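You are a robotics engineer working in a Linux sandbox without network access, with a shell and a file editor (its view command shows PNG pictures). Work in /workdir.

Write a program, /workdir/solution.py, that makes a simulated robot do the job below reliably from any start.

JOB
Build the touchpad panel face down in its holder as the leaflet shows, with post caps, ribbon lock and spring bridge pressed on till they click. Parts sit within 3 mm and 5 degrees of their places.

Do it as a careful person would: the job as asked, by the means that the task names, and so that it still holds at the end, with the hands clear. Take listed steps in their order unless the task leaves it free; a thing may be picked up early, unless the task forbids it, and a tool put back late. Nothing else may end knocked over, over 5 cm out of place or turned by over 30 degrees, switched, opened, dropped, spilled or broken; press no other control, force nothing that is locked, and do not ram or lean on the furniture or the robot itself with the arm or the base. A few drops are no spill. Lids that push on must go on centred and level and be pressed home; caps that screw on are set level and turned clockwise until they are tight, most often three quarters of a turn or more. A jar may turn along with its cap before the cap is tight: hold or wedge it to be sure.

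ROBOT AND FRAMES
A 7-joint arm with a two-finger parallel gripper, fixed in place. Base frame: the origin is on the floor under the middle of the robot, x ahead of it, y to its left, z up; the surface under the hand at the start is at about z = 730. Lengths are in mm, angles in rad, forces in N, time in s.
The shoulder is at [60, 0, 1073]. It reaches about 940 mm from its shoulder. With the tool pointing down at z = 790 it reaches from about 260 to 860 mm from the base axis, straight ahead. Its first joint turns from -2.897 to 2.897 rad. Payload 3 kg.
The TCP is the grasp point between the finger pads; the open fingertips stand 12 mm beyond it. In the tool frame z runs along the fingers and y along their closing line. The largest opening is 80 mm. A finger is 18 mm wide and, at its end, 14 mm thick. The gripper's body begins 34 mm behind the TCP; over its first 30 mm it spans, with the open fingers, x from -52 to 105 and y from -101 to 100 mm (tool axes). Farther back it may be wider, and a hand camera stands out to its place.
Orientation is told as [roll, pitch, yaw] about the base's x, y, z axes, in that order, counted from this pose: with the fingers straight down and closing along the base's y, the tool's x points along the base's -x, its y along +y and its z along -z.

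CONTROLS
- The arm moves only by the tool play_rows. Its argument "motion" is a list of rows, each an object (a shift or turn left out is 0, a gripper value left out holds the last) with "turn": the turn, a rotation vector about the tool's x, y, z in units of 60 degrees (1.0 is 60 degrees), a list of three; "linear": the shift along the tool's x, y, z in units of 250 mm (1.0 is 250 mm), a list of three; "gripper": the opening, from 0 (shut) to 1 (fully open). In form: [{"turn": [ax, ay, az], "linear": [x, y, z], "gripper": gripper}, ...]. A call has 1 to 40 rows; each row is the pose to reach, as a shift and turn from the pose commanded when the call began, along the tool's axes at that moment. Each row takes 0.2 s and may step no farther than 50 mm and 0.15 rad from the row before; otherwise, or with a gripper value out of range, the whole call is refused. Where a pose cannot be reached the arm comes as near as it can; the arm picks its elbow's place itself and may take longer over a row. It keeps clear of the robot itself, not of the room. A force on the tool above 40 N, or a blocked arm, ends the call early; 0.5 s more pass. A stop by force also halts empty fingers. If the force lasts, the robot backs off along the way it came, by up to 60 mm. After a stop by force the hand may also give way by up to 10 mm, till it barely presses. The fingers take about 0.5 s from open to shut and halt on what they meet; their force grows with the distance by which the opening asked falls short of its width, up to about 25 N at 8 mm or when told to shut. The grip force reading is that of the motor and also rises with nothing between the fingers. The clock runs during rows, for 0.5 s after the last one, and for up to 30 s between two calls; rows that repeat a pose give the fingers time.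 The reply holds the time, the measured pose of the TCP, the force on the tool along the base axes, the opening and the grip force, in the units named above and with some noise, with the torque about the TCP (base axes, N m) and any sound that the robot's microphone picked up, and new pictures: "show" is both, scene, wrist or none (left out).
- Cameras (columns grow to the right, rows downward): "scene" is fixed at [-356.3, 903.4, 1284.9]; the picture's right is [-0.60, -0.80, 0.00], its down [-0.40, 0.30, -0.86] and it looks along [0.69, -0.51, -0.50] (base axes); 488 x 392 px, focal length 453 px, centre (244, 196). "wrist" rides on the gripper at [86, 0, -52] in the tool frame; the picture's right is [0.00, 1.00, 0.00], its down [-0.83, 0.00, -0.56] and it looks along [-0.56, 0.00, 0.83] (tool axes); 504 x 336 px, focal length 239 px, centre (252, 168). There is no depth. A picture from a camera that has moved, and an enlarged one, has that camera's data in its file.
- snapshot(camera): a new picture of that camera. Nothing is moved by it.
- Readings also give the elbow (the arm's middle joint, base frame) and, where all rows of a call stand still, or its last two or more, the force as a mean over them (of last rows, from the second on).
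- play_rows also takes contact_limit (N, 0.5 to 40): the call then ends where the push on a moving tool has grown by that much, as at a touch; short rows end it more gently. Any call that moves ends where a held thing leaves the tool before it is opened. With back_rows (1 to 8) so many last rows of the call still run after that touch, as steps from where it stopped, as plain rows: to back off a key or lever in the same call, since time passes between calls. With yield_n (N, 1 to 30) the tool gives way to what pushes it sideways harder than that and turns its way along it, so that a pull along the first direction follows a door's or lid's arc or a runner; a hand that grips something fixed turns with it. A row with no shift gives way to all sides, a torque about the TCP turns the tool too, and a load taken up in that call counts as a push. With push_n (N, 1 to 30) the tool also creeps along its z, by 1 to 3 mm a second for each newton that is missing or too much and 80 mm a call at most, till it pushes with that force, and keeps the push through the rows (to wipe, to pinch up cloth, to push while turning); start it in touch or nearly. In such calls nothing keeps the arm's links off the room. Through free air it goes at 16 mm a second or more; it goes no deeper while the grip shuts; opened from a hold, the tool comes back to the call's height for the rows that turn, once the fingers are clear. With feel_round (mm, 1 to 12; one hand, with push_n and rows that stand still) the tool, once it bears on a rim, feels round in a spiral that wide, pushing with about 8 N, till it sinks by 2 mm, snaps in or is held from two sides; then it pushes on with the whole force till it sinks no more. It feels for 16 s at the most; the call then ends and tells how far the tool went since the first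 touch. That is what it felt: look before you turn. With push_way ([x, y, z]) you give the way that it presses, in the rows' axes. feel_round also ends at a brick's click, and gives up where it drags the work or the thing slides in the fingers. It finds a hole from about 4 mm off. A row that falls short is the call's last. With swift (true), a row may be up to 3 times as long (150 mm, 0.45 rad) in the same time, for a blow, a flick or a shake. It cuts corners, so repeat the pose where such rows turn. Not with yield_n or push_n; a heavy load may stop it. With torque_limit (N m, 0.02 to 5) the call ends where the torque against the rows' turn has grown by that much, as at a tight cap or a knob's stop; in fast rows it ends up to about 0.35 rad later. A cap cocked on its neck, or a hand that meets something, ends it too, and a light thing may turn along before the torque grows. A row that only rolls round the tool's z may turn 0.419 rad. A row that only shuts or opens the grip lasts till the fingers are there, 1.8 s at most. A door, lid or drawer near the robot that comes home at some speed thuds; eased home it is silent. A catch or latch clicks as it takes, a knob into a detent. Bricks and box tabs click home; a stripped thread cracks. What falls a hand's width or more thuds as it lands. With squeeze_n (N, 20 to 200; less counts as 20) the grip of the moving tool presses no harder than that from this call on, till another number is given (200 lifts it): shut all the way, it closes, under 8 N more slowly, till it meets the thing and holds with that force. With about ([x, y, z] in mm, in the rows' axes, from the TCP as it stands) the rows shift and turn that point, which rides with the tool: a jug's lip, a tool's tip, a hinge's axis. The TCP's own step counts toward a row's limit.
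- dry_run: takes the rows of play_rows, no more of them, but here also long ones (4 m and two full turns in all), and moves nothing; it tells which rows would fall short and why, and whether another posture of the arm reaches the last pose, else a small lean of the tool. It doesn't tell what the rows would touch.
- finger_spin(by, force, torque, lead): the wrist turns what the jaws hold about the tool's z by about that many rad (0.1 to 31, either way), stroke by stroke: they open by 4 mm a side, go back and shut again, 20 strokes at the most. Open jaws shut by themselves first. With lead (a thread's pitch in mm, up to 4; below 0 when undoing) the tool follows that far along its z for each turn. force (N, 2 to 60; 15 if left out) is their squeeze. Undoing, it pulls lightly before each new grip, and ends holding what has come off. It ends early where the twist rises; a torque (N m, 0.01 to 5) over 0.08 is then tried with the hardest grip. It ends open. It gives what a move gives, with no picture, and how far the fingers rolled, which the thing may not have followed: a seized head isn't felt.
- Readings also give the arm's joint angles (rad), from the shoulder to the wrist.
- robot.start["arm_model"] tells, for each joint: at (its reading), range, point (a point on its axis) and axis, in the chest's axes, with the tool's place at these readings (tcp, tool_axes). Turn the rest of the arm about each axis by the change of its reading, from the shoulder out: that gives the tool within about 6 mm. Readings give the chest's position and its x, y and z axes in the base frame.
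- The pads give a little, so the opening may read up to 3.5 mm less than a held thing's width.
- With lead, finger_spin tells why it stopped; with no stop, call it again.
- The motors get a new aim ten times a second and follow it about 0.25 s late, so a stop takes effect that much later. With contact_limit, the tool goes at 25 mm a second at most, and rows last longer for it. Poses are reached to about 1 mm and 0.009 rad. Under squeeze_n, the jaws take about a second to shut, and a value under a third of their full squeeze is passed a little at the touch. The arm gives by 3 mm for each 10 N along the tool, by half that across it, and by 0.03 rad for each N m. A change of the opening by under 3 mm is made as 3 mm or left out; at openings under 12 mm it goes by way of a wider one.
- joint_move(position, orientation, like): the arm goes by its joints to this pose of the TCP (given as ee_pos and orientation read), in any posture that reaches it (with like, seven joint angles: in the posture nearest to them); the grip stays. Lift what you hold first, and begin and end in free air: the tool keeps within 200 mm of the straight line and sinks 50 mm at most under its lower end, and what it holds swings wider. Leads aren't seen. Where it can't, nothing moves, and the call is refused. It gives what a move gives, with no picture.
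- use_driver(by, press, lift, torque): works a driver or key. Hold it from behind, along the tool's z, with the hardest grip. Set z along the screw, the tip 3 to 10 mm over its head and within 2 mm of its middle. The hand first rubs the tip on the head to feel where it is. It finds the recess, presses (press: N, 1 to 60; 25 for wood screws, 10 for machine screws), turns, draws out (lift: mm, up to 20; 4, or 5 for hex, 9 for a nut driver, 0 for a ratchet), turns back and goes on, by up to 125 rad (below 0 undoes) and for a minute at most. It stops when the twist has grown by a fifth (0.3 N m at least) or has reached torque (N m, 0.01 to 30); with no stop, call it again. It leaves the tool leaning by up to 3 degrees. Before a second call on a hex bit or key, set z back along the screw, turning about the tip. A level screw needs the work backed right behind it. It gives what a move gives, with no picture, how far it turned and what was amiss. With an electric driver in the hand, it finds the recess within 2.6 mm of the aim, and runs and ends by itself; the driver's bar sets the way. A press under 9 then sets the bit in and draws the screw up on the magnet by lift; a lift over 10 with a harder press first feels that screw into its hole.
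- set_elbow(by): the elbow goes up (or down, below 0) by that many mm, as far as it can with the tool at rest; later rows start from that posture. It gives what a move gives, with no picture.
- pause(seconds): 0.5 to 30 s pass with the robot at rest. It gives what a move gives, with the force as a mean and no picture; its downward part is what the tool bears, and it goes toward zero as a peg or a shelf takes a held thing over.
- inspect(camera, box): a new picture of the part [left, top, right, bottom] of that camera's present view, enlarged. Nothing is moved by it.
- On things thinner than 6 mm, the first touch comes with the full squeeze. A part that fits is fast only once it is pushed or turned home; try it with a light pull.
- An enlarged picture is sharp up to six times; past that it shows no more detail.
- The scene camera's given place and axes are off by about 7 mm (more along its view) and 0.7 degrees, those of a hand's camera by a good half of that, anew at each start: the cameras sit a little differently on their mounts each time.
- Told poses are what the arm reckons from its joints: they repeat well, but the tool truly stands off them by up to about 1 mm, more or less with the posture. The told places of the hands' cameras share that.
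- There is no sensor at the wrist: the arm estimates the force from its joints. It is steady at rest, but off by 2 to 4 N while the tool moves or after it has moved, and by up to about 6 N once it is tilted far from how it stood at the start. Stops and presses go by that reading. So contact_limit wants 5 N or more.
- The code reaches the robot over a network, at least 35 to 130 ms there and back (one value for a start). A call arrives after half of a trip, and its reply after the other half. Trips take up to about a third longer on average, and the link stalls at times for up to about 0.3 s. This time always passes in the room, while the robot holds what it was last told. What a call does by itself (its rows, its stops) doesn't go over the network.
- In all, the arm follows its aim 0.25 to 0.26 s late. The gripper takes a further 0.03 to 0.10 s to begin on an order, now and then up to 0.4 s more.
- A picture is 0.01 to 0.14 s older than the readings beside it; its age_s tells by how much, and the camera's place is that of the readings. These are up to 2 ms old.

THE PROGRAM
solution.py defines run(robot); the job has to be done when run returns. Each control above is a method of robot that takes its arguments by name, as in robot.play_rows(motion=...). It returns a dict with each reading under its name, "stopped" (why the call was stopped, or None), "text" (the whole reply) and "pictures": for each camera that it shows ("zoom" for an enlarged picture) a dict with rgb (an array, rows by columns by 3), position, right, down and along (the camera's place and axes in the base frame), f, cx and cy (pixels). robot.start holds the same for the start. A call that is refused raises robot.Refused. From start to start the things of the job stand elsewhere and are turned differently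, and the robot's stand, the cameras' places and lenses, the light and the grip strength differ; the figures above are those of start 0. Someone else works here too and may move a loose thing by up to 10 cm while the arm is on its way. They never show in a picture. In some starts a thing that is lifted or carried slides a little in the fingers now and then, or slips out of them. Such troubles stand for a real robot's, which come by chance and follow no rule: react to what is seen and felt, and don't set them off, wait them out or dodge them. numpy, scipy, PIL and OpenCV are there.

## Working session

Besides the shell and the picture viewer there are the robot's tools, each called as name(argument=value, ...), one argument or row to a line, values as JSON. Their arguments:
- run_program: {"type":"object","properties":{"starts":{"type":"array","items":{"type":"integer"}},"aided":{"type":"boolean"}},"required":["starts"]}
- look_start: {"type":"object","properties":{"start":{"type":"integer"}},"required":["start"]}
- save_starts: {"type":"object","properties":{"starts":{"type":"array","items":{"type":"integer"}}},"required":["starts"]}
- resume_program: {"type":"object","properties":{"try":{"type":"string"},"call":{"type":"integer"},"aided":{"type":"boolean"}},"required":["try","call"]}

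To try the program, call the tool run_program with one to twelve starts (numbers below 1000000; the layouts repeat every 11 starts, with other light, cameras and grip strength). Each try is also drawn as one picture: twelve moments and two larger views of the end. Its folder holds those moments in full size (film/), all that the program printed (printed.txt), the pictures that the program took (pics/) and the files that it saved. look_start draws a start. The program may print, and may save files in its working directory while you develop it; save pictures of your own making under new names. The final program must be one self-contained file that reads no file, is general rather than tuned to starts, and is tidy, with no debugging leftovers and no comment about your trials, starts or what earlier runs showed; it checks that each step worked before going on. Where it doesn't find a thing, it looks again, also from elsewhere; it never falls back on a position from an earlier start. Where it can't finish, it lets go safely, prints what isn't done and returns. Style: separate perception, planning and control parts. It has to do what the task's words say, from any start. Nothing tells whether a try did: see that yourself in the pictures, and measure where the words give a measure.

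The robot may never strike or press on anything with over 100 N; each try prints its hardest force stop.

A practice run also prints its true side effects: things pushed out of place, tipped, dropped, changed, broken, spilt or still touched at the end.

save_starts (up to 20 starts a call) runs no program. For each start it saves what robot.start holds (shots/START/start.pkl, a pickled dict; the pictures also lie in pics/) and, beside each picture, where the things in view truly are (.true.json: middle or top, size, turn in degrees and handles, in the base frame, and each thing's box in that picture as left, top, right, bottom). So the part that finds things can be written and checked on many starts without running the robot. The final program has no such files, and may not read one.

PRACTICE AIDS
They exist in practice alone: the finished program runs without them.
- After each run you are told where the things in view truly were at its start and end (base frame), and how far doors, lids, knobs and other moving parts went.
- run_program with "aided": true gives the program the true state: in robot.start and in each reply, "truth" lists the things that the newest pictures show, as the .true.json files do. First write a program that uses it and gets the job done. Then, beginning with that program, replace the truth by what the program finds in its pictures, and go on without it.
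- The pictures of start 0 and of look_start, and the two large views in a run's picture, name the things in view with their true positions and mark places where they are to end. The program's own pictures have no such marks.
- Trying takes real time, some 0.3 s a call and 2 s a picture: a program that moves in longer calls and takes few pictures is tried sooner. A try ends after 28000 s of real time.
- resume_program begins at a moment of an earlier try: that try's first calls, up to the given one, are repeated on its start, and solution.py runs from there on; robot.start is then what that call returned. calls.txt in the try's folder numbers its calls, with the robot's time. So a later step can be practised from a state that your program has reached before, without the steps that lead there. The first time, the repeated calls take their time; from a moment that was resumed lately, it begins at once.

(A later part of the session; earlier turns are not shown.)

```bash
cd /workdir && cat src/h_task.py
```

```text
# ---------------------------------------------------------------------------
# The job: getting about, and looking for things
# ---------------------------------------------------------------------------

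ROUGH_TABLE_Z = 730.0


@dataclass(eq=False)
class Hold:
    """A part in the fingers: its pose in the tool's frame, their opening on it, and the pose last seen."""
    kind: Kind
    pose: np.ndarray
    opening: float
    seen: np.ndarray = None


class Scout:
    """Moves the hand about the table and keeps track of what is on it."""
    SURVEY = [(260, -20, 0), (260, -200, 0), (0, -200, 0), (-260, -200, 0), (-260, -20, 0)]
    FURTHER_SURVEY = [(0, -50, 0), (380, -100, -0.6), (380, 60, 0.3), (130, 20, -1.2), (-130, 20, 1.2),
                      (-380, 60, -0.3), (-380, -100, 0.6), (-130, -130, 0), (130, -130, 0)]
    SURE_MERIT = 0.42

    def __init__(self, robot):
        self.arm = Arm(robot)
        self.kinematics = Kinematics(robot.start)
        self.world = self.planner = None
        self.hold = None
        self.stray = None  # a part that is unaccounted for, where it was last

    def check_hold(self):
        hold, arm = self.hold, self.arm
        if hold is not None and (arm.opening < hold.opening - 3.5 or "left the tool" in (arm.reply["stopped"] or "")):
            self.hold, self.stray = None, Item(hold.kind, arm.pose @ hold.pose)
            dbg('DROPPED', hold.kind.name, self.arm.reply['stopped'], apply(inverse(self.world.frame), self.arm.pose[:3, 3]))  #DBG
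            raise Failure(f"the {hold.kind.name} slipped out of the fingers")

    def travel(self, target):
        """Goes to the target by a clear route, with whatever the hand holds."""
        arm = self.arm
        load = NO_LOAD if self.hold is None else apply(self.hold.pose, self.hold.kind.shape.skin)
        for via, joints in self.planner.route(arm.joints, target, arm.opening, self.world.obstacles(), load):
            arm.swing(via, joints)
            dbg('swing', arm.reply['time_s'], arm.reply['stopped'], np.round(arm.joints - joints, 2).tolist() if np.abs(arm.joints - joints).max() > .1 else '')  #DBG
            self.check_hold()
            if arm.reply["stopped"]:
                raise Failure("the arm was stopped on its way")

    def visit(self, targets):
        """Comes to rest at each of the targets in turn, leaving out those that it cannot get to."""
        for target in targets:
            try:
                self.travel(target)
            except NoWay:
                continue
            self.arm.settle()
            yield target

    def lookout(self, position, turn=0.0):
        """A pose high over the table from which the camera looks outward."""
        bearing, radius = self.kinematics.bearing(position), max(self.kinematics.distance(position), 370)
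        place = self.kinematics.shoulder[:2] + radius * np.array([np.cos(bearing), np.sin(bearing)])
        return tool_pose((*place, ROUGH_TABLE_Z + (260 if radius < 520 else 225)), bearing + turn)

    def swing_to_lookout(self, position):
        """Goes to a lookout while nothing is known yet of what stands on the table."""
        target = self.lookout(position)
        joints = self.kinematics.solve(target)
        if joints is not None:
            self.arm.swing(target, joints)
            self.arm.settle()

    def find_frame(self):
        """Leaves the hand over the frame. Gives the frame's pose and a picture of it."""
        arm, shoulder = self.arm, self.kinematics.shoulder
        glances = [arm.look_from_scene, arm.look]
        for bearing in (None, None, 0.0, 0.6, 1.2, -0.5):
            if bearing is not None:
                self.swing_to_lookout(shoulder + [np.cos(bearing), np.sin(bearing), 0])
            frame = spot_frame(glances.pop(0)() if glances else arm.look(), ROUGH_TABLE_Z, (400, 150), 650)
            if frame is None:
                continue
            self.swing_to_lookout(frame[:3, 3] - 190 * unit((frame[:3, 3] - shoulder) * [1, 1, 0]))
            picture = arm.look()
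            frame = spot_frame(picture, ROUGH_TABLE_Z, frame[:2, 3], 200)
            if frame is not None:
                frame = fit(picture, FRAME, frame, (4, 4, 0.5, 0.002, 0.002, 0.04), [picture.hand]).pose
                if fit(picture, FRAME, frame, LOOSE, [picture.hand]).support > 0.5:
                    return level_pose(*frame[:3, 3], yaw_of(frame)), picture
        raise Failure("the frame was not found")

    def get_bearings(self):
        """Finds the frame and the leaflet, and measures how the camera sits on the hand."""
        arm = self.arm
        frame, overview = self.find_frame()
        world = self.world = World(frame, table_tone(overview, frame))
        world.chart(overview)
        self.planner = Planner(self.kinematics, world, arm.mount)
        tag('cal')  #DBG
        sides = ((35, 0, np.pi), (0, 10, np.pi / 2), (-35, 0, 0), (0, -10, -np.pi / 2))
        for height in (100, 130, 85):
            views = [arm.look() for _ in self.visit(world.bench @ tool_pose((x, y, height), yaw) for x, y, yaw in sides)]
            arm.grip(25)
            finger_views = views[-1:] + [arm.look(arm.pose[:3, 3])]
            arm.grip(80)
            arm.mount, world.frame, agreed = calibrate(views, finger_views, arm.mount, world.frame)
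            self.planner = Planner(self.kinematics, world, arm.mount)
            dbg('mount', twist_of(arm.mount), 'frame', twist_of(world.frame), agreed)  #DBG
            if agreed:
                return

    def survey(self, kinds):
        """Looks over the table till a loose part has been found for each of these kinds."""
        world, pictures = self.world, []
        wanted = Counter(SPACER if kind is SPRING else kind for kind in kinds)
        tag('survey')  #DBG
        for views in (self.SURVEY, self.FURTHER_SURVEY):
            for _ in self.visit(self.lookout(apply(world.bench, (x, y, 0)), turn) for x, y, turn in views):
                pictures.append(self.arm.look())
                world.chart(pictures[-1])
            if world.leaflet is not None:
                world.leaflet = fit_leaflet(pictures, shifted(world.leaflet, (world.table_z - world.leaflet[2, 3]) * UP))
                dbg('leaflet', twist_of(inverse(world.bench) @ world.leaflet), world.seen_low, world.seen_high)  #DBG
            if world.take_stock(pictures, wanted, self.kinematics.may_reach):
                return

    def give_up_on(self, item, reason):
        """Takes a loose item off the list, to be searched for."""
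        self.world.loose.remove(item)
        self.stray = item
        raise Failure(f"the {item.kind.name} {reason}")

    def examine(self, item):
        """Looks at a loose item from where the hand is and brings it up to date. Tells whether it was as expected."""
        arm, world, size = self.arm, self.world, item.kind.size.max()
        tag(item.kind.name + ' table')  #DBG
        arm.settle()
        stand = arm.pose
        seen = world.find_again(arm.look(apply(item.pose, 8 * UP), 56 if size < 50 else 84), item, 16) if size < 80 else None
        seen = seen or world.find_again(arm.look(), item, 130)
        if seen is None:
            for _ in self.visit([self.lookout(self.planner.raised(item.pose, 0, 100)[:3, 3])]):
                seen = world.find_again(arm.look(), item, 150)
        if seen is None:
            self.give_up_on(item, "is not where it was")
        if item.kind.turns == 2 and abs(yaw_of(inverse(item.pose) @ seen.pose)) > np.pi / 2:
            seen.pose = seen.pose @ level_pose(0, 0, 0, np.pi)
        expected = seen.kind is item.kind and not differ(item.pose, seen.pose, 8, 1, 0.15)
        dbg('examined', seen.kind.name, twist_of(inverse(item.pose) @ seen.pose), expected, err(seen))  #DBG
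        item.kind, item.pose = seen.kind, seen.pose
        if expected and differ(stand, arm.pose, 5, 5, 0.05):
            self.travel(stand)
        return expected

    def close_views(self, item):
        """Pictures of the item from two sides."""
        point, size = item.middle[:3, 3], item.kind.size.max()
        tag('close')  #DBG
        return [self.arm.look(point, max(56, 1.1 * size + 25))
                for _ in islice(self.visit(self.planner.viewpoints(point, 60 + 0.5 * size)), 2)]

    def comb(self, kind, place):
        """What may be a part of this kind, in enlarged pictures round a place. Best first."""
        arm, world, found = self.arm, self.world, []
        tag('comb')  #DBG
        for x, y in sorted(product((0, -105, 105), (0, -125, 125)), key=norm):
            point = place + arm.pose[:3, :2] @ (x, y)
            picture = arm.look(point, 58 + 0.45 * kind.size.max())
            found += [world.weigh([picture], guess) for guess in world.guess_fallen(picture, kind, point, 75, 2)]
            if any(item.merit > 0.55 for item in found):
                break
        kept = []
        for item in sorted(found, key=lambda item: -item.merit):
            if (item.merit > 0.25 and self.kinematics.may_reach(item.pose[:3, 3])
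                    and not any(item.overlaps(other) for other in kept)):
                kept.append(item)
        dbg('combed', [(apply(inverse(world.frame), i.middle[:3, 3]).round().tolist(), round(float(tilt_of(i.pose)), 2), round(float(i.merit), 2)) for i in kept])  #DBG
        return kept

    def search(self, kind, near):
        """Looks for a part that may lie anyhow: near where it was last, then all over the table."""
        world = self.world
        sweep = [(apply(world.bench, (x, y, 0)), 1) for y in (-110, 110) for x in (0, -320, 320)]
        for place, looks in [(near, 3)] + sweep:
            place = np.r_[place[:2], world.level_under(place[None])]
            for _ in islice(self.visit(self.planner.viewpoints(place + 15 * UP, 200)), looks):
                for rough in self.comb(kind, place)[:3]:
                    pictures = self.close_views(rough)
                    guesses = [guess for picture in pictures[:1]
                               for guess in world.guess_fallen(picture, kind, rough.middle[:3, 3], 8 + kind.span / 8, 2)]
                    item = max((world.weigh(pictures, guess) for guess in guesses + [rough] if pictures),
                               key=lambda item: item.merit, default=rough)
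                    dbg('identified', apply(inverse(world.frame), item.middle[:3, 3]).round(), round(float(tilt_of(item.pose)), 2), round(float(item.merit), 2), item.dbg, err(item))  #DBG
                    if item.merit > self.SURE_MERIT:
                        return item
        return None


# ---------------------------------------------------------------------------
# The job: handling loose parts
# ---------------------------------------------------------------------------

class Handler(Scout):
    """Picks parts up from the table, and brings back those that fell."""

    def approach(self, item, grasp):
        self.travel(item.pose @ grasp.tool @ pose((0, 0, -100 if item.kind.size.max() > 150 else -65)))

    def take(self, item, grasp):
        """Comes down on the item and shuts the fingers on it."""
        arm, target = self.arm, item.pose @ grasp.tool
        arm.move(target @ pose((0, 0, item.kind.grip.tips - 37)), opening=grasp.opening)
        arm.move(target, step=5, contact_limit=10)
        miss = twist_of(inverse(target) @ arm.pose)
        if norm(miss[:3]) < 4:
            arm.shut()
        dbg('take', arm.reply['time_s'], miss, arm.opening, arm.reply['grasp_force'], arm.reply['stopped'])  #DBG
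        if norm(miss[:3]) >= 4 or abs(arm.opening - grasp.width) > 4.5:
            arm.grip(grasp.opening)
            arm.move(target @ APPROACH, step=15)
            raise Failure(f"the {item.kind.name} could not be gripped")
        self.world.loose = [other for other in self.world.loose if other is not item]
        miss *= [1, 0, 1, 0, 1, 0]
        self.hold, self.stray = Hold(item.kind, inverse(pose(miss[:3], miss[3:])) @ grasp.held, arm.opening), None

    def let_go(self):
        """Opens the fingers a little and draws the hand back along them."""
        self.hold, self.stray = None, Item(self.hold.kind, self.arm.pose @ self.hold.pose)
        self.arm.grip(self.arm.opening + RELEASE + 1)
        self.arm.draw_back(55)

    def lift_off(self):
        self.arm.shift(3 * UP, rest=0)
        self.check_hold()
        self.arm.draw_back(45)
        self.check_hold()

    def set_down(self, place):
        """Puts the lifted part on the table."""
        target = place @ inverse(self.hold.pose)
        self.travel(shifted(target, 35 * UP))
        self.arm.move(shifted(target, 10 * UP), step=15, rest=0)
        self.check_hold()
        self.arm.move(shifted(target, -3 * UP), step=3, contact_limit=7)
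        dbg('set down', twist_of(inverse(target) @ self.arm.pose), apply(inverse(self.world.frame), place[:3, 3]).round(), round(float(tilt_of(place)), 2))  #DBG
        self.check_hold()
        self.let_go()

    def free_place(self, item, grasp, seat):
        place = self.planner.resting_place(item, grasp, seat)
        if place is None:
            raise Failure(f"there is no room to set down the {item.kind.name}")
        return place

    def free_hand(self, seat):
        """Puts back on the table what the fingers hold, and leaves them open, clear of everything."""
        arm, hold = self.arm, self.hold
        if hold is not None:
            self.lift_off()
            grasp = Grasp(inverse(hold.pose), hold.pose, hold.opening, hold.opening + RELEASE + 1)
            self.set_down(self.free_place(Item(hold.kind, arm.pose @ hold.pose), grasp, seat))
        if arm.pose[2, 3] < self.world.table_z + 90:
            arm.shift((self.world.table_z + 90 - arm.pose[2, 3]) * UP, step=15)
        arm.grip(80)

    def recover(self, seat):
        """Finds the stray part and brings it to stand upright on the table."""
        world, planner, kind = self.world, self.planner, self.stray.kind.upright or self.stray.kind
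        for _ in range(6):
            item = self.stray = self.search(kind, self.stray.pose[:3, 3])
            if item is None:
                return
            on_table = world.is_on_table(item)
            if on_table and item.kind is kind:
                self.stray = None
                world.loose.append(Item(kind, level_pose(*item.pose[:2, 3], world.table_z, yaw_of(item.pose))))
                return
            grasp, place = on_table and planner.tipping(item) or (planner.any_grasp(item), None)
            if grasp is None:
                raise Failure(f"the fallen {kind.name} cannot be reached")
            dbg('recover', getattr(grasp, 'dbg', 'tip'))  #DBG
            place = self.free_place(item, grasp, seat) if place is None else place
            self.approach(item, grasp)
            self.take(item, grasp)
            self.lift_off()
            self.set_down(place)
            self.arm.grip(80)
        raise Failure(f"the fallen {kind.name} could not be stood up")

    def candidates(self, kind):
        """The loose parts that may be of this kind, nearest first."""
        loose = sorted(self.world.loose, key=lambda item: gap(item.pose, self.arm.pose))
        found = [item for item in loose if item.kind is kind]
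        return found or [item for item in loose if kind is SPRING and item.kind is SPACER]

    def fetch(self, kind, seat):
        """Picks up a part of this kind, first moving it to a better place if need be. Gives its pose on the seat."""
        planner = self.planner
        for _ in range(8):
            items = self.candidates(kind)
            if not items:
                self.stray = Item(kind, self.world.frame)
                raise Failure(f"no {kind.name} was found")
            item, plan = next(((item, plan) for item in items if (plan := planner.to_seat(item, seat))), (items[0], None))
            grasp = plan[0] if plan else planner.any_grasp(item)
            if grasp is None:
                self.give_up_on(item, "cannot be reached")
            dbg('fetch', item.kind.name, getattr(grasp, 'dbg', ''), apply(inverse(self.world.bench), item.pose[:3, 3]).round())  #DBG
            self.approach(item, grasp)
            if not self.examine(item) or item.kind is not kind:
                continue
            if plan:
                self.take(item, grasp)
                return plan[1]
            place = self.free_place(item, grasp, seat)
            self.take(item, grasp)
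            self.lift_off()
            self.set_down(place)
            self.world.loose.append(Item(kind, place))
            self.stray = None
        raise Failure(f"no {kind.name} could be picked up")


# ---------------------------------------------------------------------------
# The job: fitting the parts
# ---------------------------------------------------------------------------

class Assembler(Handler):
    """Fits the parts one by one."""
    ATTEMPTS = 8
    PRESS = 27

    def __init__(self, robot):
        super().__init__(robot)
        self.steps = list(STEPS)
        self.clicks_before = 0

    @property
    def clicked(self):
        return self.arm.clicks > self.clicks_before

    def watch_hold(self, lifted=True):
        """Looks how the part lies in the fingers, and follows it if it has slid. A small part is known
        better from where it stood on the table, so only its changes count. Gives the picture."""
        arm, hold = self.arm, self.hold
        size = hold.kind.size.max()
        picture = arm.look(apply(arm.pose, 12 * UP), 70) if size < 50 else arm.look()
        guess = arm.pose @ hold.pose
        seen = fit(picture, hold.kind.shape, guess, (0.7, 0.4, 2, 0.01, 0.03, 0.01), [picture.hand], arm.pose)
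        if lifted and seen.support < 0.75:
            slid = (2, 0.4, 5, 0.01, 0.1, 0.01) if size > 50 else (0.7, 0.4, 5, 0.01, 0.03, 0.01)
            wide = fit(picture, hold.kind.shape, guess, slid, [picture.hand], arm.pose)
            seen = wide if wide.support > seen.support + 0.12 else seen
        dbg('held', twist_of(inverse(arm.pose) @ seen.pose @ inverse(hold.pose)), round(seen.support, 2), seen.count, err(Item(hold.kind, arm.pose @ hold.pose), arm.pose))  #DBG
        if seen.support > 0.5:
            in_hand = inverse(arm.pose) @ seen.pose
            plain = differ(in_hand, hold.pose, 2, 3.5, 0.08)
            if size > 105 or (lifted and plain):
                hold.pose = in_hand
            elif hold.seen is not None and hold.kind is not SPRING:
                hold.pose = in_hand @ inverse(hold.seen) @ hold.pose
            hold.seen = in_hand if lifted or not plain else None
        return picture

    def height_over(self, goal):
        return (self.arm.pose @ self.hold.pose)[2, 3] - goal[2, 3]

    def carry(self, goal):
        """Lifts the part clear of all else and brings it over its seat."""
        arm, world = self.arm, self.world
        tag(self.hold.kind.name + ' gripped')  #DBG
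        self.watch_hold(lifted=False)
        level = 12 + max([world.frame[2, 3] + 34] + [item.pose[2, 3] + item.kind.height for item in world.built])
        arm.shift((level - world.table_z) * UP, step=15)
        self.check_hold()
        self.travel(shifted(goal, (level - goal[2, 3]) * UP) @ inverse(self.hold.pose))

    def line_up(self, goal):
        """Sets the held part just over its guides by sight. Gives the seat as it is seen from there."""
        arm, world, kind = self.arm, self.world, self.hold.kind
        arm.move(shifted(goal, (kind.entry + 7) * UP) @ inverse(self.hold.pose), step=12)
        self.check_hold()
        tag(kind.name + ' hand')  #DBG
        picture = self.watch_hold()
        blockers = [picture.hand, (kind.shape, arm.pose @ self.hold.pose)] + [item.solid for item in world.built]
        seen = fit(picture, FRAME, world.frame, (0.6, 0.6, 0.15, 0.001, 0.001, 0.002), blockers)
        dbg('local frame', twist_of(inverse(world.frame) @ seen.pose), round(seen.support, 2), seen.count)  #DBG
        if seen.support > 0.6 and seen.count > 20:
            goal = seen.pose @ inverse(world.frame) @ goal
        if not kind.turns:
            goal = level_pose(*goal[:3, 3], yaw_of(arm.pose @ self.hold.pose))
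        hover = shifted(goal, (kind.entry + 3) * UP) @ inverse(self.hold.pose)
        arm.move(hover)
        self.check_hold()
        arm.trim(hover, self.hold.pose[:3, 3])
        self.check_hold()
        say(self, 'hover', goal)  #DBG
        return goal

    def insert(self, goal):
        """Lowers the held part onto its seat, feeling for the way in if it catches, and presses it
        if it is one that clicks. Tells whether it went in."""
        arm, kind = self.arm, self.hold.kind
        engaged = min(kind.entry - 1.6, 5)
        arm.shift(-(self.height_over(goal) + 3) * UP, step=2.5, contact_limit=7)
        self.check_hold()
        say(self, 'lower', goal)  #DBG
        if self.height_over(goal) > engaged:
            arm.push(10, 4, feel_round=3)
            self.check_hold()
            say(self, 'feel', goal)  #DBG
            sunk = self.height_over(goal) <= engaged + 0.6
            arm.ease(10)
            self.check_hold()
            if not sunk and not (kind.clicks and self.clicked):
                return False
        if kind.clicks and not self.clicked:
            arm.push(self.PRESS, 8)
            self.check_hold()
            say(self, 'push', goal)  #DBG
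            arm.ease(self.PRESS)
            self.check_hold()
        return True

    def mount(self, goal):
        """Puts the held part in its place and lets go of it. Gives that place as it was seen."""
        self.carry(goal)
        for _ in range(3):
            aim = self.line_up(goal)
            if self.insert(aim):
                self.let_go()
                return aim
        raise Failure(f"the {self.hold.kind.name} does not go into its place")

    def press_home(self, kind, goal):
        """Presses a part that has not clicked with the shut fingertips."""
        arm = self.arm
        on_top = tool_pose(apply(goal, (kind.height + 12) * UP), yaw_of(arm.pose))
        arm.grip(0)
        self.travel(shifted(on_top, (kind.entry + 12) * UP))
        arm.move(on_top, step=2.5, contact_limit=7)
        arm.push(30, 10)
        height = arm.pose[2, 3] - on_top[2, 3]
        dbg('pressed', height, self.clicked)  #DBG
        arm.ease(30)
        arm.draw_back(45, opening=60)
        if not self.clicked and height > 1.5:
            raise Failure(f"the {kind.name} does not click")

    def sits(self, kind, goal, raised=0.0):
        """Whether the part is seen in its place, or raised over it by no more than this."""
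        item = Item(kind, goal)
        tag(kind.name + ' placed')  #DBG
        picture = self.arm.look(apply(goal, 8 * UP), 84) if kind.size.max() < 50 else self.arm.look()
        return self.world.shows([picture], item, raised) or self.world.shows(self.close_views(item), item, raised)

    def install(self, kind, seat):
        """Fits one part, going on from whatever state the attempt before has left."""
        goal = seat
        if not (self.stray is not None and gap(self.stray.pose, seat) < 15 + kind.size.min() / 2
                and self.sits(kind, seat, kind.entry if kind.clicks else 0)):
            if self.stray is not None:
                self.recover(seat)
            goal = self.fetch(kind, seat)
            self.clicks_before = self.arm.clicks
            goal = self.mount(goal)
        if kind.clicks and not self.clicked:
            self.press_home(kind, goal)
        self.arm.grip(60)
        if not self.sits(kind, goal):
            raise Failure(f"the {kind.name} does not sit in its place")
        self.world.built.append(Item(kind, goal))
        self.stray = None

    def assemble(self):
        self.get_bearings()
        self.survey(kind for kind, _ in self.steps)
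        while self.steps:
            kind, seat = self.steps[0][0], self.world.frame @ pose(self.steps[0][1])
            dbg('STEP', kind.name, self.steps[0][1], self.arm.reply['time_s'])  #DBG
            for attempt in range(self.ATTEMPTS):
                try:
                    if attempt:
                        self.free_hand(seat)
                    if attempt >= 2 and self.stray is None:
                        self.survey(kind for kind, _ in self.steps)
                    self.install(kind, seat)
                    break
                except Failure as failure:
                    dbg('FAIL', failure)  #DBG
                    print(f"Trouble: {failure}.")
            else:
                raise Failure(f"the {kind.name} could not be fitted")
            self.steps.pop(0)

    def stand_clear(self):
        """Leaves the hand empty and well over the table."""
        if self.world is None:
            return
        try:
            self.free_hand(self.world.frame)
        except Failure:
            if self.hold is not None:
                self.arm.shift(-150 * UP, step=5, contact_limit=7)
                self.let_go()
        self.arm.shift(50 * UP, opening=80)


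def run(robot):
    assembler = Assembler(robot)
    try:
        assembler.assemble()
        print("The touchpad panel is built.")
    except Failure as failure:
        print(f"Stopped: {failure}. Not fitted: {', '.join(kind.name for kind, _ in assembler.steps)}.")
    finally:
        assembler.stand_clear()
    finish(assembler)  #DBG
```

```bash
cd /workdir && cat src/f_planning.py src/a_geometry.py
```

```text
# ---------------------------------------------------------------------------
# Planning: the arm's postures
# ---------------------------------------------------------------------------

class Kinematics:
    """Postures with the elbow straight over the line from the shoulder to the hand."""
    MOVING = [0, 1, 3, 4, 5, 6]
    LEAST_ELBOW_BEND = 0.6

    def __init__(self, start):
        model = start["arm_model"]
        chest = pose(start["chest position"])
        chest[:3, :3] = np.transpose(start["chest axes"])
        tool = pose(model["tcp"])
        tool[:3, :3] = Rotation.from_matrix(np.transpose(model["tool_axes"])).as_matrix()
        self.tool = chest @ tool
        self.home = np.array(model["at"])
        self.limits = np.array(model["range"]) + [0.04, -0.04]
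        self.limits[3, 0] = self.LEAST_ELBOW_BEND
        self.points = apply(chest, model["point"])
        self.axes = unit(np.array(model["axis"]) @ chest[:3, :3].T)
        self.shoulder = self.points[0]
        self.wrist = apply(inverse(self.tool), self.points[5])
        self.span = norm(np.diff(self.points[[1, 3, 5]], axis=0), 1).sum()

    def forward(self, joints):
        """The tool's pose, and a point and the axis of each joint."""
        turns = Rotation.from_rotvec(self.axes * (joints - self.home)[:, None]).as_matrix()
        motion, points, axes = np.eye(4), [], []
        for point, axis, turn in zip(self.points, self.axes, turns):
            points.append(apply(motion, point))
            axes.append(motion[:3, :3] @ axis)
            step = np.eye(4)
            step[:3, :3], step[:3, 3] = turn, point - turn @ point
            motion = motion @ step
        return motion @ self.tool, np.array(points), np.array(axes)

    def bearing(self, position):
        return np.arctan2(position[1] - self.shoulder[1], position[0] - self.shoulder[0])

    def distance(self, position):
        return norm(np.asarray(position)[:2] - self.shoulder[:2])

    def may_reach(self, position):
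        return self.distance(position) < 900

    def spans(self, target):
        """Whether the stretched arm is long enough. The wrist lies on a circle round the tool's axis."""
        shoulder = apply(inverse(target), self.shoulder)
        return np.hypot(norm(shoulder[:2]) - norm(self.wrist[:2]), shoulder[2] - self.wrist[2]) < self.span

    def solve(self, target):
        """The joint angles for this pose of the tool, or None."""
        if not self.spans(target):
            return None
        bearing = self.bearing(target[:3, 3])
        joints = np.array([bearing, 0.4, 0, 1.6, 0, np.pi - 2, wrap(bearing - yaw_of(target), -3.93)])
        for _ in range(25):
            tool, points, axes = self.forward(joints)
            error = np.r_[(target[:3, 3] - tool[:3, 3]) / 300, turn_of(target @ inverse(tool))]
            if norm(error) < 1e-3:
                inside = np.all((joints > self.limits[:, 0]) & (joints < self.limits[:, 1]))
                return joints if inside else None
            rates = np.c_[np.cross(axes, tool[:3, 3] - points) / 300, axes][self.MOVING].T
            step = np.linalg.solve(rates.T @ rates + 1e-4 * np.eye(6), rates.T @ error)
            joints[self.MOVING] += step * min(1, 0.6 / norm(step))
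            joints[3] = max(joints[3], self.LEAST_ELBOW_BEND - 0.05)
        return None


# ---------------------------------------------------------------------------
# Planning: grasps and routes
# ---------------------------------------------------------------------------

class NoWay(Failure):
    """The hand cannot get there."""


APPROACH = pose((0, 0, -65))
RELEASE = 7.0
NO_LOAD = np.zeros((0, 3))


@dataclass
class Grasp:
    """The tool's pose in a part's frame, the part's pose in the tool's frame once the
    fingers have shut, the width between them then, and the opening to come with."""
    tool: np.ndarray
    held: np.ndarray
    width: float
    opening: float


def squared(kind, turn):
    """The turn that shutting the fingers brings a grasp to, with the width and length of what they hold there."""
    if not kind.turns:
        return turn, kind.grip.width, kind.grip.length
    quarters = round(turn / (np.pi / 2))
    return (quarters * np.pi / 2, *np.roll([kind.grip.width, kind.grip.length], quarters))


def grasp_on(kind, turn=0.0, lean=0.0, offset=0.0, roll=0.0, short=0.0, rise=0.0):
    """The kind's grip, turned about the vertical and leaning about the closing line. It may come offset along
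    that line and rolled out of it (shutting takes out both), short of the middle by a share, and higher up."""
    def tool(turn, roll):
        pads = inverse(kind.lie) @ level_pose(kind.grip.x, 0, tips + 6, kind.grip.turn + np.pi / 2 + turn)
        leaning = tool_pose((-np.sign(lean) * short * min(length, 30), 0, 0), 0, lean)
        return pads @ leaning @ pose(turn=(roll, 0, 0)) @ pose((0, 0, -6))

    square, width, length = squared(kind, turn)
    cos, sin = np.cos(turn - square), abs(np.sin(turn - square))
    opening = min(width * cos + length * sin, (width + 18 * sin) / cos) + 2 * abs(offset) + (10 if offset else 14)
    tips = max(kind.grip.tips + rise, 1 + abs(roll) * (opening / 2 + 7) + roll * offset)
    return Grasp(tool(turn, roll) @ pose((0, offset, 0)), inverse(tool(square, 0)), width, opening)


def crookedness(kind, turn, lean, offset, roll, short, rise):
    """How far a grasp is from the plain one; infinite where the part would spin out of it."""
    square, width, length = squared(kind, turn)
    skew = abs(turn - square)
    if skew > 0.5 * np.arctan2(length, width):
        return np.inf
    return (2 * abs(lean) + abs(offset) / 20 + 8 * abs(roll) + 4 * short + rise / 3
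            + 2 * skew * (1 + kind.size.max() / 60) + (width != kind.grip.width))


class Planner:
    """Chooses grasps and routes that the arm reaches and that keep it clear of all that is known."""

    def __init__(self, kinematics, world, mount):
        self.kinematics, self.world, self.mount = kinematics, world, mount
        self.hand = hand_body(mount).skin

    def clearance(self, joints, opening, obstacles, load=NO_LOAD, most=15.0):
        """The gap round the hand, the forearm and the load (points in the tool's frame)."""
        tool, pivots, _ = self.kinematics.forward(joints)
        points = apply(tool, np.vstack([self.hand, fingers(round(opening)).skin, load]))
        forearm = np.linspace(pivots[3], pivots[5], 6)
        above_table = points[:len(self.hand), 2].min() - self.world.table_z - 3
        return min([above_table] + [distance(points, *thing, most) for thing in obstacles]
                   + [distance(forearm, *thing, most + 70) - 70 for thing in obstacles[-3:]])

    def stance(self, tool, opening, obstacles, load=NO_LOAD):
        """The cost of coming to this pose along the fingers, infinite where that cannot be done."""
        there = self.kinematics.solve(tool)
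        room = 0 if there is None else self.clearance(there, opening, obstacles, load)
        before = self.kinematics.solve(tool @ APPROACH) if room > 0.5 else None
        if before is None:
            return np.inf
        room = min([room] + [self.clearance(there + share * (before - there), opening, obstacles) for share in (0.3, 1)])
        return 0.3 * abs(there[6]) + 0.5 * abs(there[4]) + 8 / room if room > 0.5 else np.inf

    def all_round(self, item, count):
        """Turns of the item's grip, starting from one that is square to the item, or to the table."""
        first = 0 if item.kind.turns else yaw_of(self.world.bench) - yaw_of(item.base)
        return first + np.arange(count) * 2 * np.pi / count

    def to_seat(self, item, seat):
        """The best upright grasp of the item, with its pose on the seat; or None."""
        kind, obstacles = item.kind, self.world.obstacles(but=item)
        grasps = [grasp_on(kind, turn) for turn in self.all_round(item, 2 if kind.turns else 24)]
        options = sorted(((self.stance(item.pose @ grasp.tool, grasp.opening, obstacles), grasp) for grasp in grasps),
                         key=lambda option: option[0])
        plans = [(np.inf, None, None)]
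        for cost, grasp in options[:2 if kind.turns else 1]:
            ends = {0: np.arange(4) * np.pi / 2 - yaw_of(grasp.tool), 1: [0], 2: [0, np.pi]}[kind.turns]
            for goal in (seat @ level_pose(0, 0, 0, end) for end in ends if cost < np.inf):
                release = self.stance(goal @ grasp.tool, grasp.width + RELEASE, obstacles)
                plans.append((cost + 2 * release, grasp, goal))
        cost, grasp, goal = min(plans, key=lambda plan: plan[0])
        return (grasp, goal) if cost < np.inf else None

    def any_grasp(self, item):
        """The least crooked grasp of an item that cannot be taken upright, or None."""
        kind, obstacles = item.kind, self.world.obstacles(but=item)
        choices = product(self.all_round(item, 48), np.arange(-8, 9) * 0.1, np.arange(-4, 5) * 6,
                          np.arange(-3, 4) * 0.06, (0, 0.25), (0, 3))
        near = [thing for thing in obstacles if distance(item.middle[None, :3, 3], *thing, 120) < 120]
        least, best = 12.0, None
        for penalty, choice in sorted((crookedness(kind, *choice), choice) for choice in choices)[:40000]:
            if penalty + 0.6 > least:
                break
            grasp = grasp_on(kind, *choice)
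            tool, tips = item.pose @ grasp.tool, fingers(round(grasp.opening)).skin
            if (grasp.opening <= 80 and self.kinematics.spans(tool)
                    and all(distance(apply(tool, tips), *thing, 1) > 0.5 for thing in near)):
                between = np.linspace((0, -grasp.opening / 2, 9), (0, grasp.opening / 2, 9), 12)
                cost = penalty + self.stance(tool, grasp.opening, obstacles, between)
                if cost < least:
                    least, best = cost, grasp
                    best.dbg = np.round(choice, 2).tolist(), round(float(cost), 1)  #DBG
        return best

    def tipping(self, item):
        """For a fallen item on the table: a grasp that leans one way, and the pose to let go of it in, with the
        hand leaning the other way. From there it drops over toward upright. None where there is no room."""
        kind, obstacles = item.kind, self.world.obstacles(but=item)
        plans = [(1.05, None, None)]
        for turn in self.all_round(item, 2 if kind.turns else 8):
            grasps = [grasp_on(kind, turn, lean) for lean in np.arange(-15, 16) * 0.05]
            grasps = [grasp for grasp in grasps if self.stance(item.pose @ grasp.tool, grasp.opening, obstacles) < 8]
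            for first, last in product(grasps[:1] + grasps[-1:], repeat=2):
                tipped = item.pose @ last.tool @ first.held
                tipped = shifted(tipped, (self.world.table_z - apply(tipped, kind.shape.skin)[:, 2].min()) * UP)
                plans.append((tilt_of(item.pose) - tilt_of(tipped), first, tipped))
        _, grasp, tipped = max(plans, key=lambda plan: plan[0])
        return None if grasp is None else (grasp, tipped)

    def resting_place(self, item, grasp, seat):
        """A free place near the item where it can be set down from this grasp, and from where it can
        go to the seat or, if it has fallen over, be stood up. None where there is no such place."""
        kind, bench, obstacles = item.kind, self.world.bench, self.world.obstacles(but=item)
        grid = apply(bench, [(x, y, 0) for x in range(-400, 401, 20) for y in range(-160, 161, 20)])
        for position in sorted(grid, key=lambda position: norm(position - item.pose[:3, 3])):
            if self.kinematics.distance(position) > 770:
                continue
            swing = self.kinematics.bearing(position) - self.kinematics.bearing(item.pose[:3, 3])
            for turn in (0, -0.6, 0.6, -1.2, 1.2) if kind.turns else (0,):
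                moved = Item(kind, level_pose(*position, yaw_of(item.base) + swing + turn) @ kind.lie, was=item)
                rims = apply(moved.pose, np.vstack(kind.shape.rims))
                if (apply(inverse(bench), rims)[:, 1].min() > self.world.seen_low[1] + 20
                        and min(distance(rims, *thing) for thing in obstacles) > (45 if kind.upright else 12)
                        and self.stance(moved.pose @ inverse(grasp.held), grasp.opening, obstacles) < 3
                        and (self.tipping(moved) if kind.upright else self.to_seat(moved, seat))):
                    return moved.pose
        return None

    def viewpoints(self, point, height):
        """Poses, with the fingers about this high over the point, that give a free view of it from different sides."""
        obstacles = self.world.obstacles()
        for turn in (0.7, -0.7, 2.1, -2.1, 0, np.pi):
            aimed = tool_pose(point + height * UP, self.kinematics.bearing(point) + turn) @ pose((0.67 * height - 51, 0, 0))
            for tool in (self.raised(aimed, rise, pull) for rise, pull in ((0, 0), (30, 60), (60, 140))):
                camera, joints = tool @ self.mount, self.kinematics.solve(tool)
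                way = unit(camera[:3, 3] - point)
                sight = np.linspace(point + 14 * way, camera[:3, 3], 50)
                if (joints is not None and way @ camera[:3, 2] < -0.9 and self.clearance(joints, 80, obstacles) > 10
                        and min(distance(sight, *thing) for thing in obstacles) > 0):
                    yield tool
                    break

    def route(self, joints, target, opening, obstacles, load=NO_LOAD):
        """Poses with their postures, to be gone through by the joints, that lead to the target."""
        def is_clear(postures):
            for a, b in zip(postures, postures[1:]):
                steps = int(np.abs(b - a) @ [40, 35, 25, 25, 10, 12, 6]) + 3
                if any(self.clearance(between, opening, obstacles, load) < margin for between in np.linspace(a, b, steps)[1:-1]):
                    return False
            return True

        start, goal = self.kinematics.forward(joints)[0], self.kinematics.solve(target)
        if goal is None:
            raise NoWay("a pose is out of reach")
        margin = min([9] + [self.clearance(end, opening, obstacles, load) - 2 for end in (joints, goal)])
        detours = [[]]
        for rise, pull in ((40, 0), (90, 0), (60, 100), (150, 60), (200, 160)):
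            over = [self.raised(end, rise, pull) for end in (start, target)]
            detours += [[self.raised(blend(start, target, 0.5), rise, pull)], over[:1], over[1:], over]
        for detour in detours:
            postures = [self.kinematics.solve(via) for via in detour] + [goal]
            if all(posture is not None for posture in postures) and is_clear([joints] + postures):
                return list(zip(detour + [target], postures))
        raise NoWay("there is no clear way")

    def raised(self, tool, rise, pull):
        """The pose lifted, and drawn toward the robot as far as that leaves room."""
        bearing = self.kinematics.bearing(tool[:3, 3])
        pull = min(pull, self.kinematics.distance(tool[:3, 3]) - 380)
        return shifted(tool, (-pull * np.cos(bearing), -pull * np.sin(bearing), rise))
"""Assembles the touchpad panel in its holder, in the order of the leaflet.

Lengths are in mm, angles in rad and forces in N. Poses are 4 x 4 matrices in
the base frame unless their name says otherwise.
"""
import re
from collections import Counter
from dataclasses import dataclass, field, replace
from functools import cached_property, lru_cache
from itertools import islice, product

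import cv2
import numpy as np
from scipy.ndimage import map_coordinates
from scipy.optimize import least_squares
from scipy.spatial.transform import Rotation


class Failure(Exception):
    """A step could not be done."""


# ---------------------------------------------------------------------------
# Geometry
# ---------------------------------------------------------------------------

FINGERS_DOWN = np.diag([-1.0, 1.0, -1.0, 1.0])


def pose(position=(0, 0, 0), turn=(0, 0, 0)):
    """The pose with this position and rotation vector."""
    matrix = np.eye(4)
    matrix[:3, :3] = Rotation.from_rotvec(turn).as_matrix()
    matrix[:3, 3] = position
    return matrix


def level_pose(x, y, z, yaw=0.0):
    return pose((x, y, z), (0, 0, yaw))


def tool_pose(position, yaw, lean=0.0):
    """Fingers down, turned by yaw, their tips leaning toward the yaw's direction."""
    return pose(position, (0, 0, yaw)) @ pose(turn=(0, -lean, 0)) @ FINGERS_DOWN


def inverse(matrix):
    return np.linalg.inv(matrix)


def apply(matrix, points):
    return np.asarray(points, float) @ matrix[:3, :3].T + matrix[:3, 3]


def shifted(matrix, by):
    return pose(by) @ matrix


def turn_of(matrix):
    return Rotation.from_matrix(matrix[:3, :3]).as_rotvec()


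def yaw_of(matrix):
    """The turn about the vertical, taken from the y axis."""
    return np.arctan2(-matrix[0, 1], matrix[1, 1])


def tilt_of(matrix):
    return np.arccos(np.clip(matrix[2, 2], -1, 1))


def wrap(angle, low=-np.pi):
    return (angle - low) % (2 * np.pi) + low


def norm(vector, axis=None):
    return np.linalg.norm(vector, axis=axis)


def gap(a, b):
    """The level distance between two poses."""
    return norm(a[:2, 3] - b[:2, 3])


def blend(a, b, share):
    """The pose that lies this share of the straight way from a to b."""
    result = a @ pose(turn=share * turn_of(inverse(a) @ b))
    result[:3, 3] = a[:3, 3] + share * (b[:3, 3] - a[:3, 3])
    return result


def twist_of(matrix):
    return np.r_[matrix[:3, 3], turn_of(matrix)]


def differ(a, b, sideways, upward, turn):
    """Whether two poses differ by more than this."""
    twist = twist_of(inverse(a) @ b)
    return norm(twist[:2]) > sideways or abs(twist[2]) > upward or norm(twist[3:]) > turn
```

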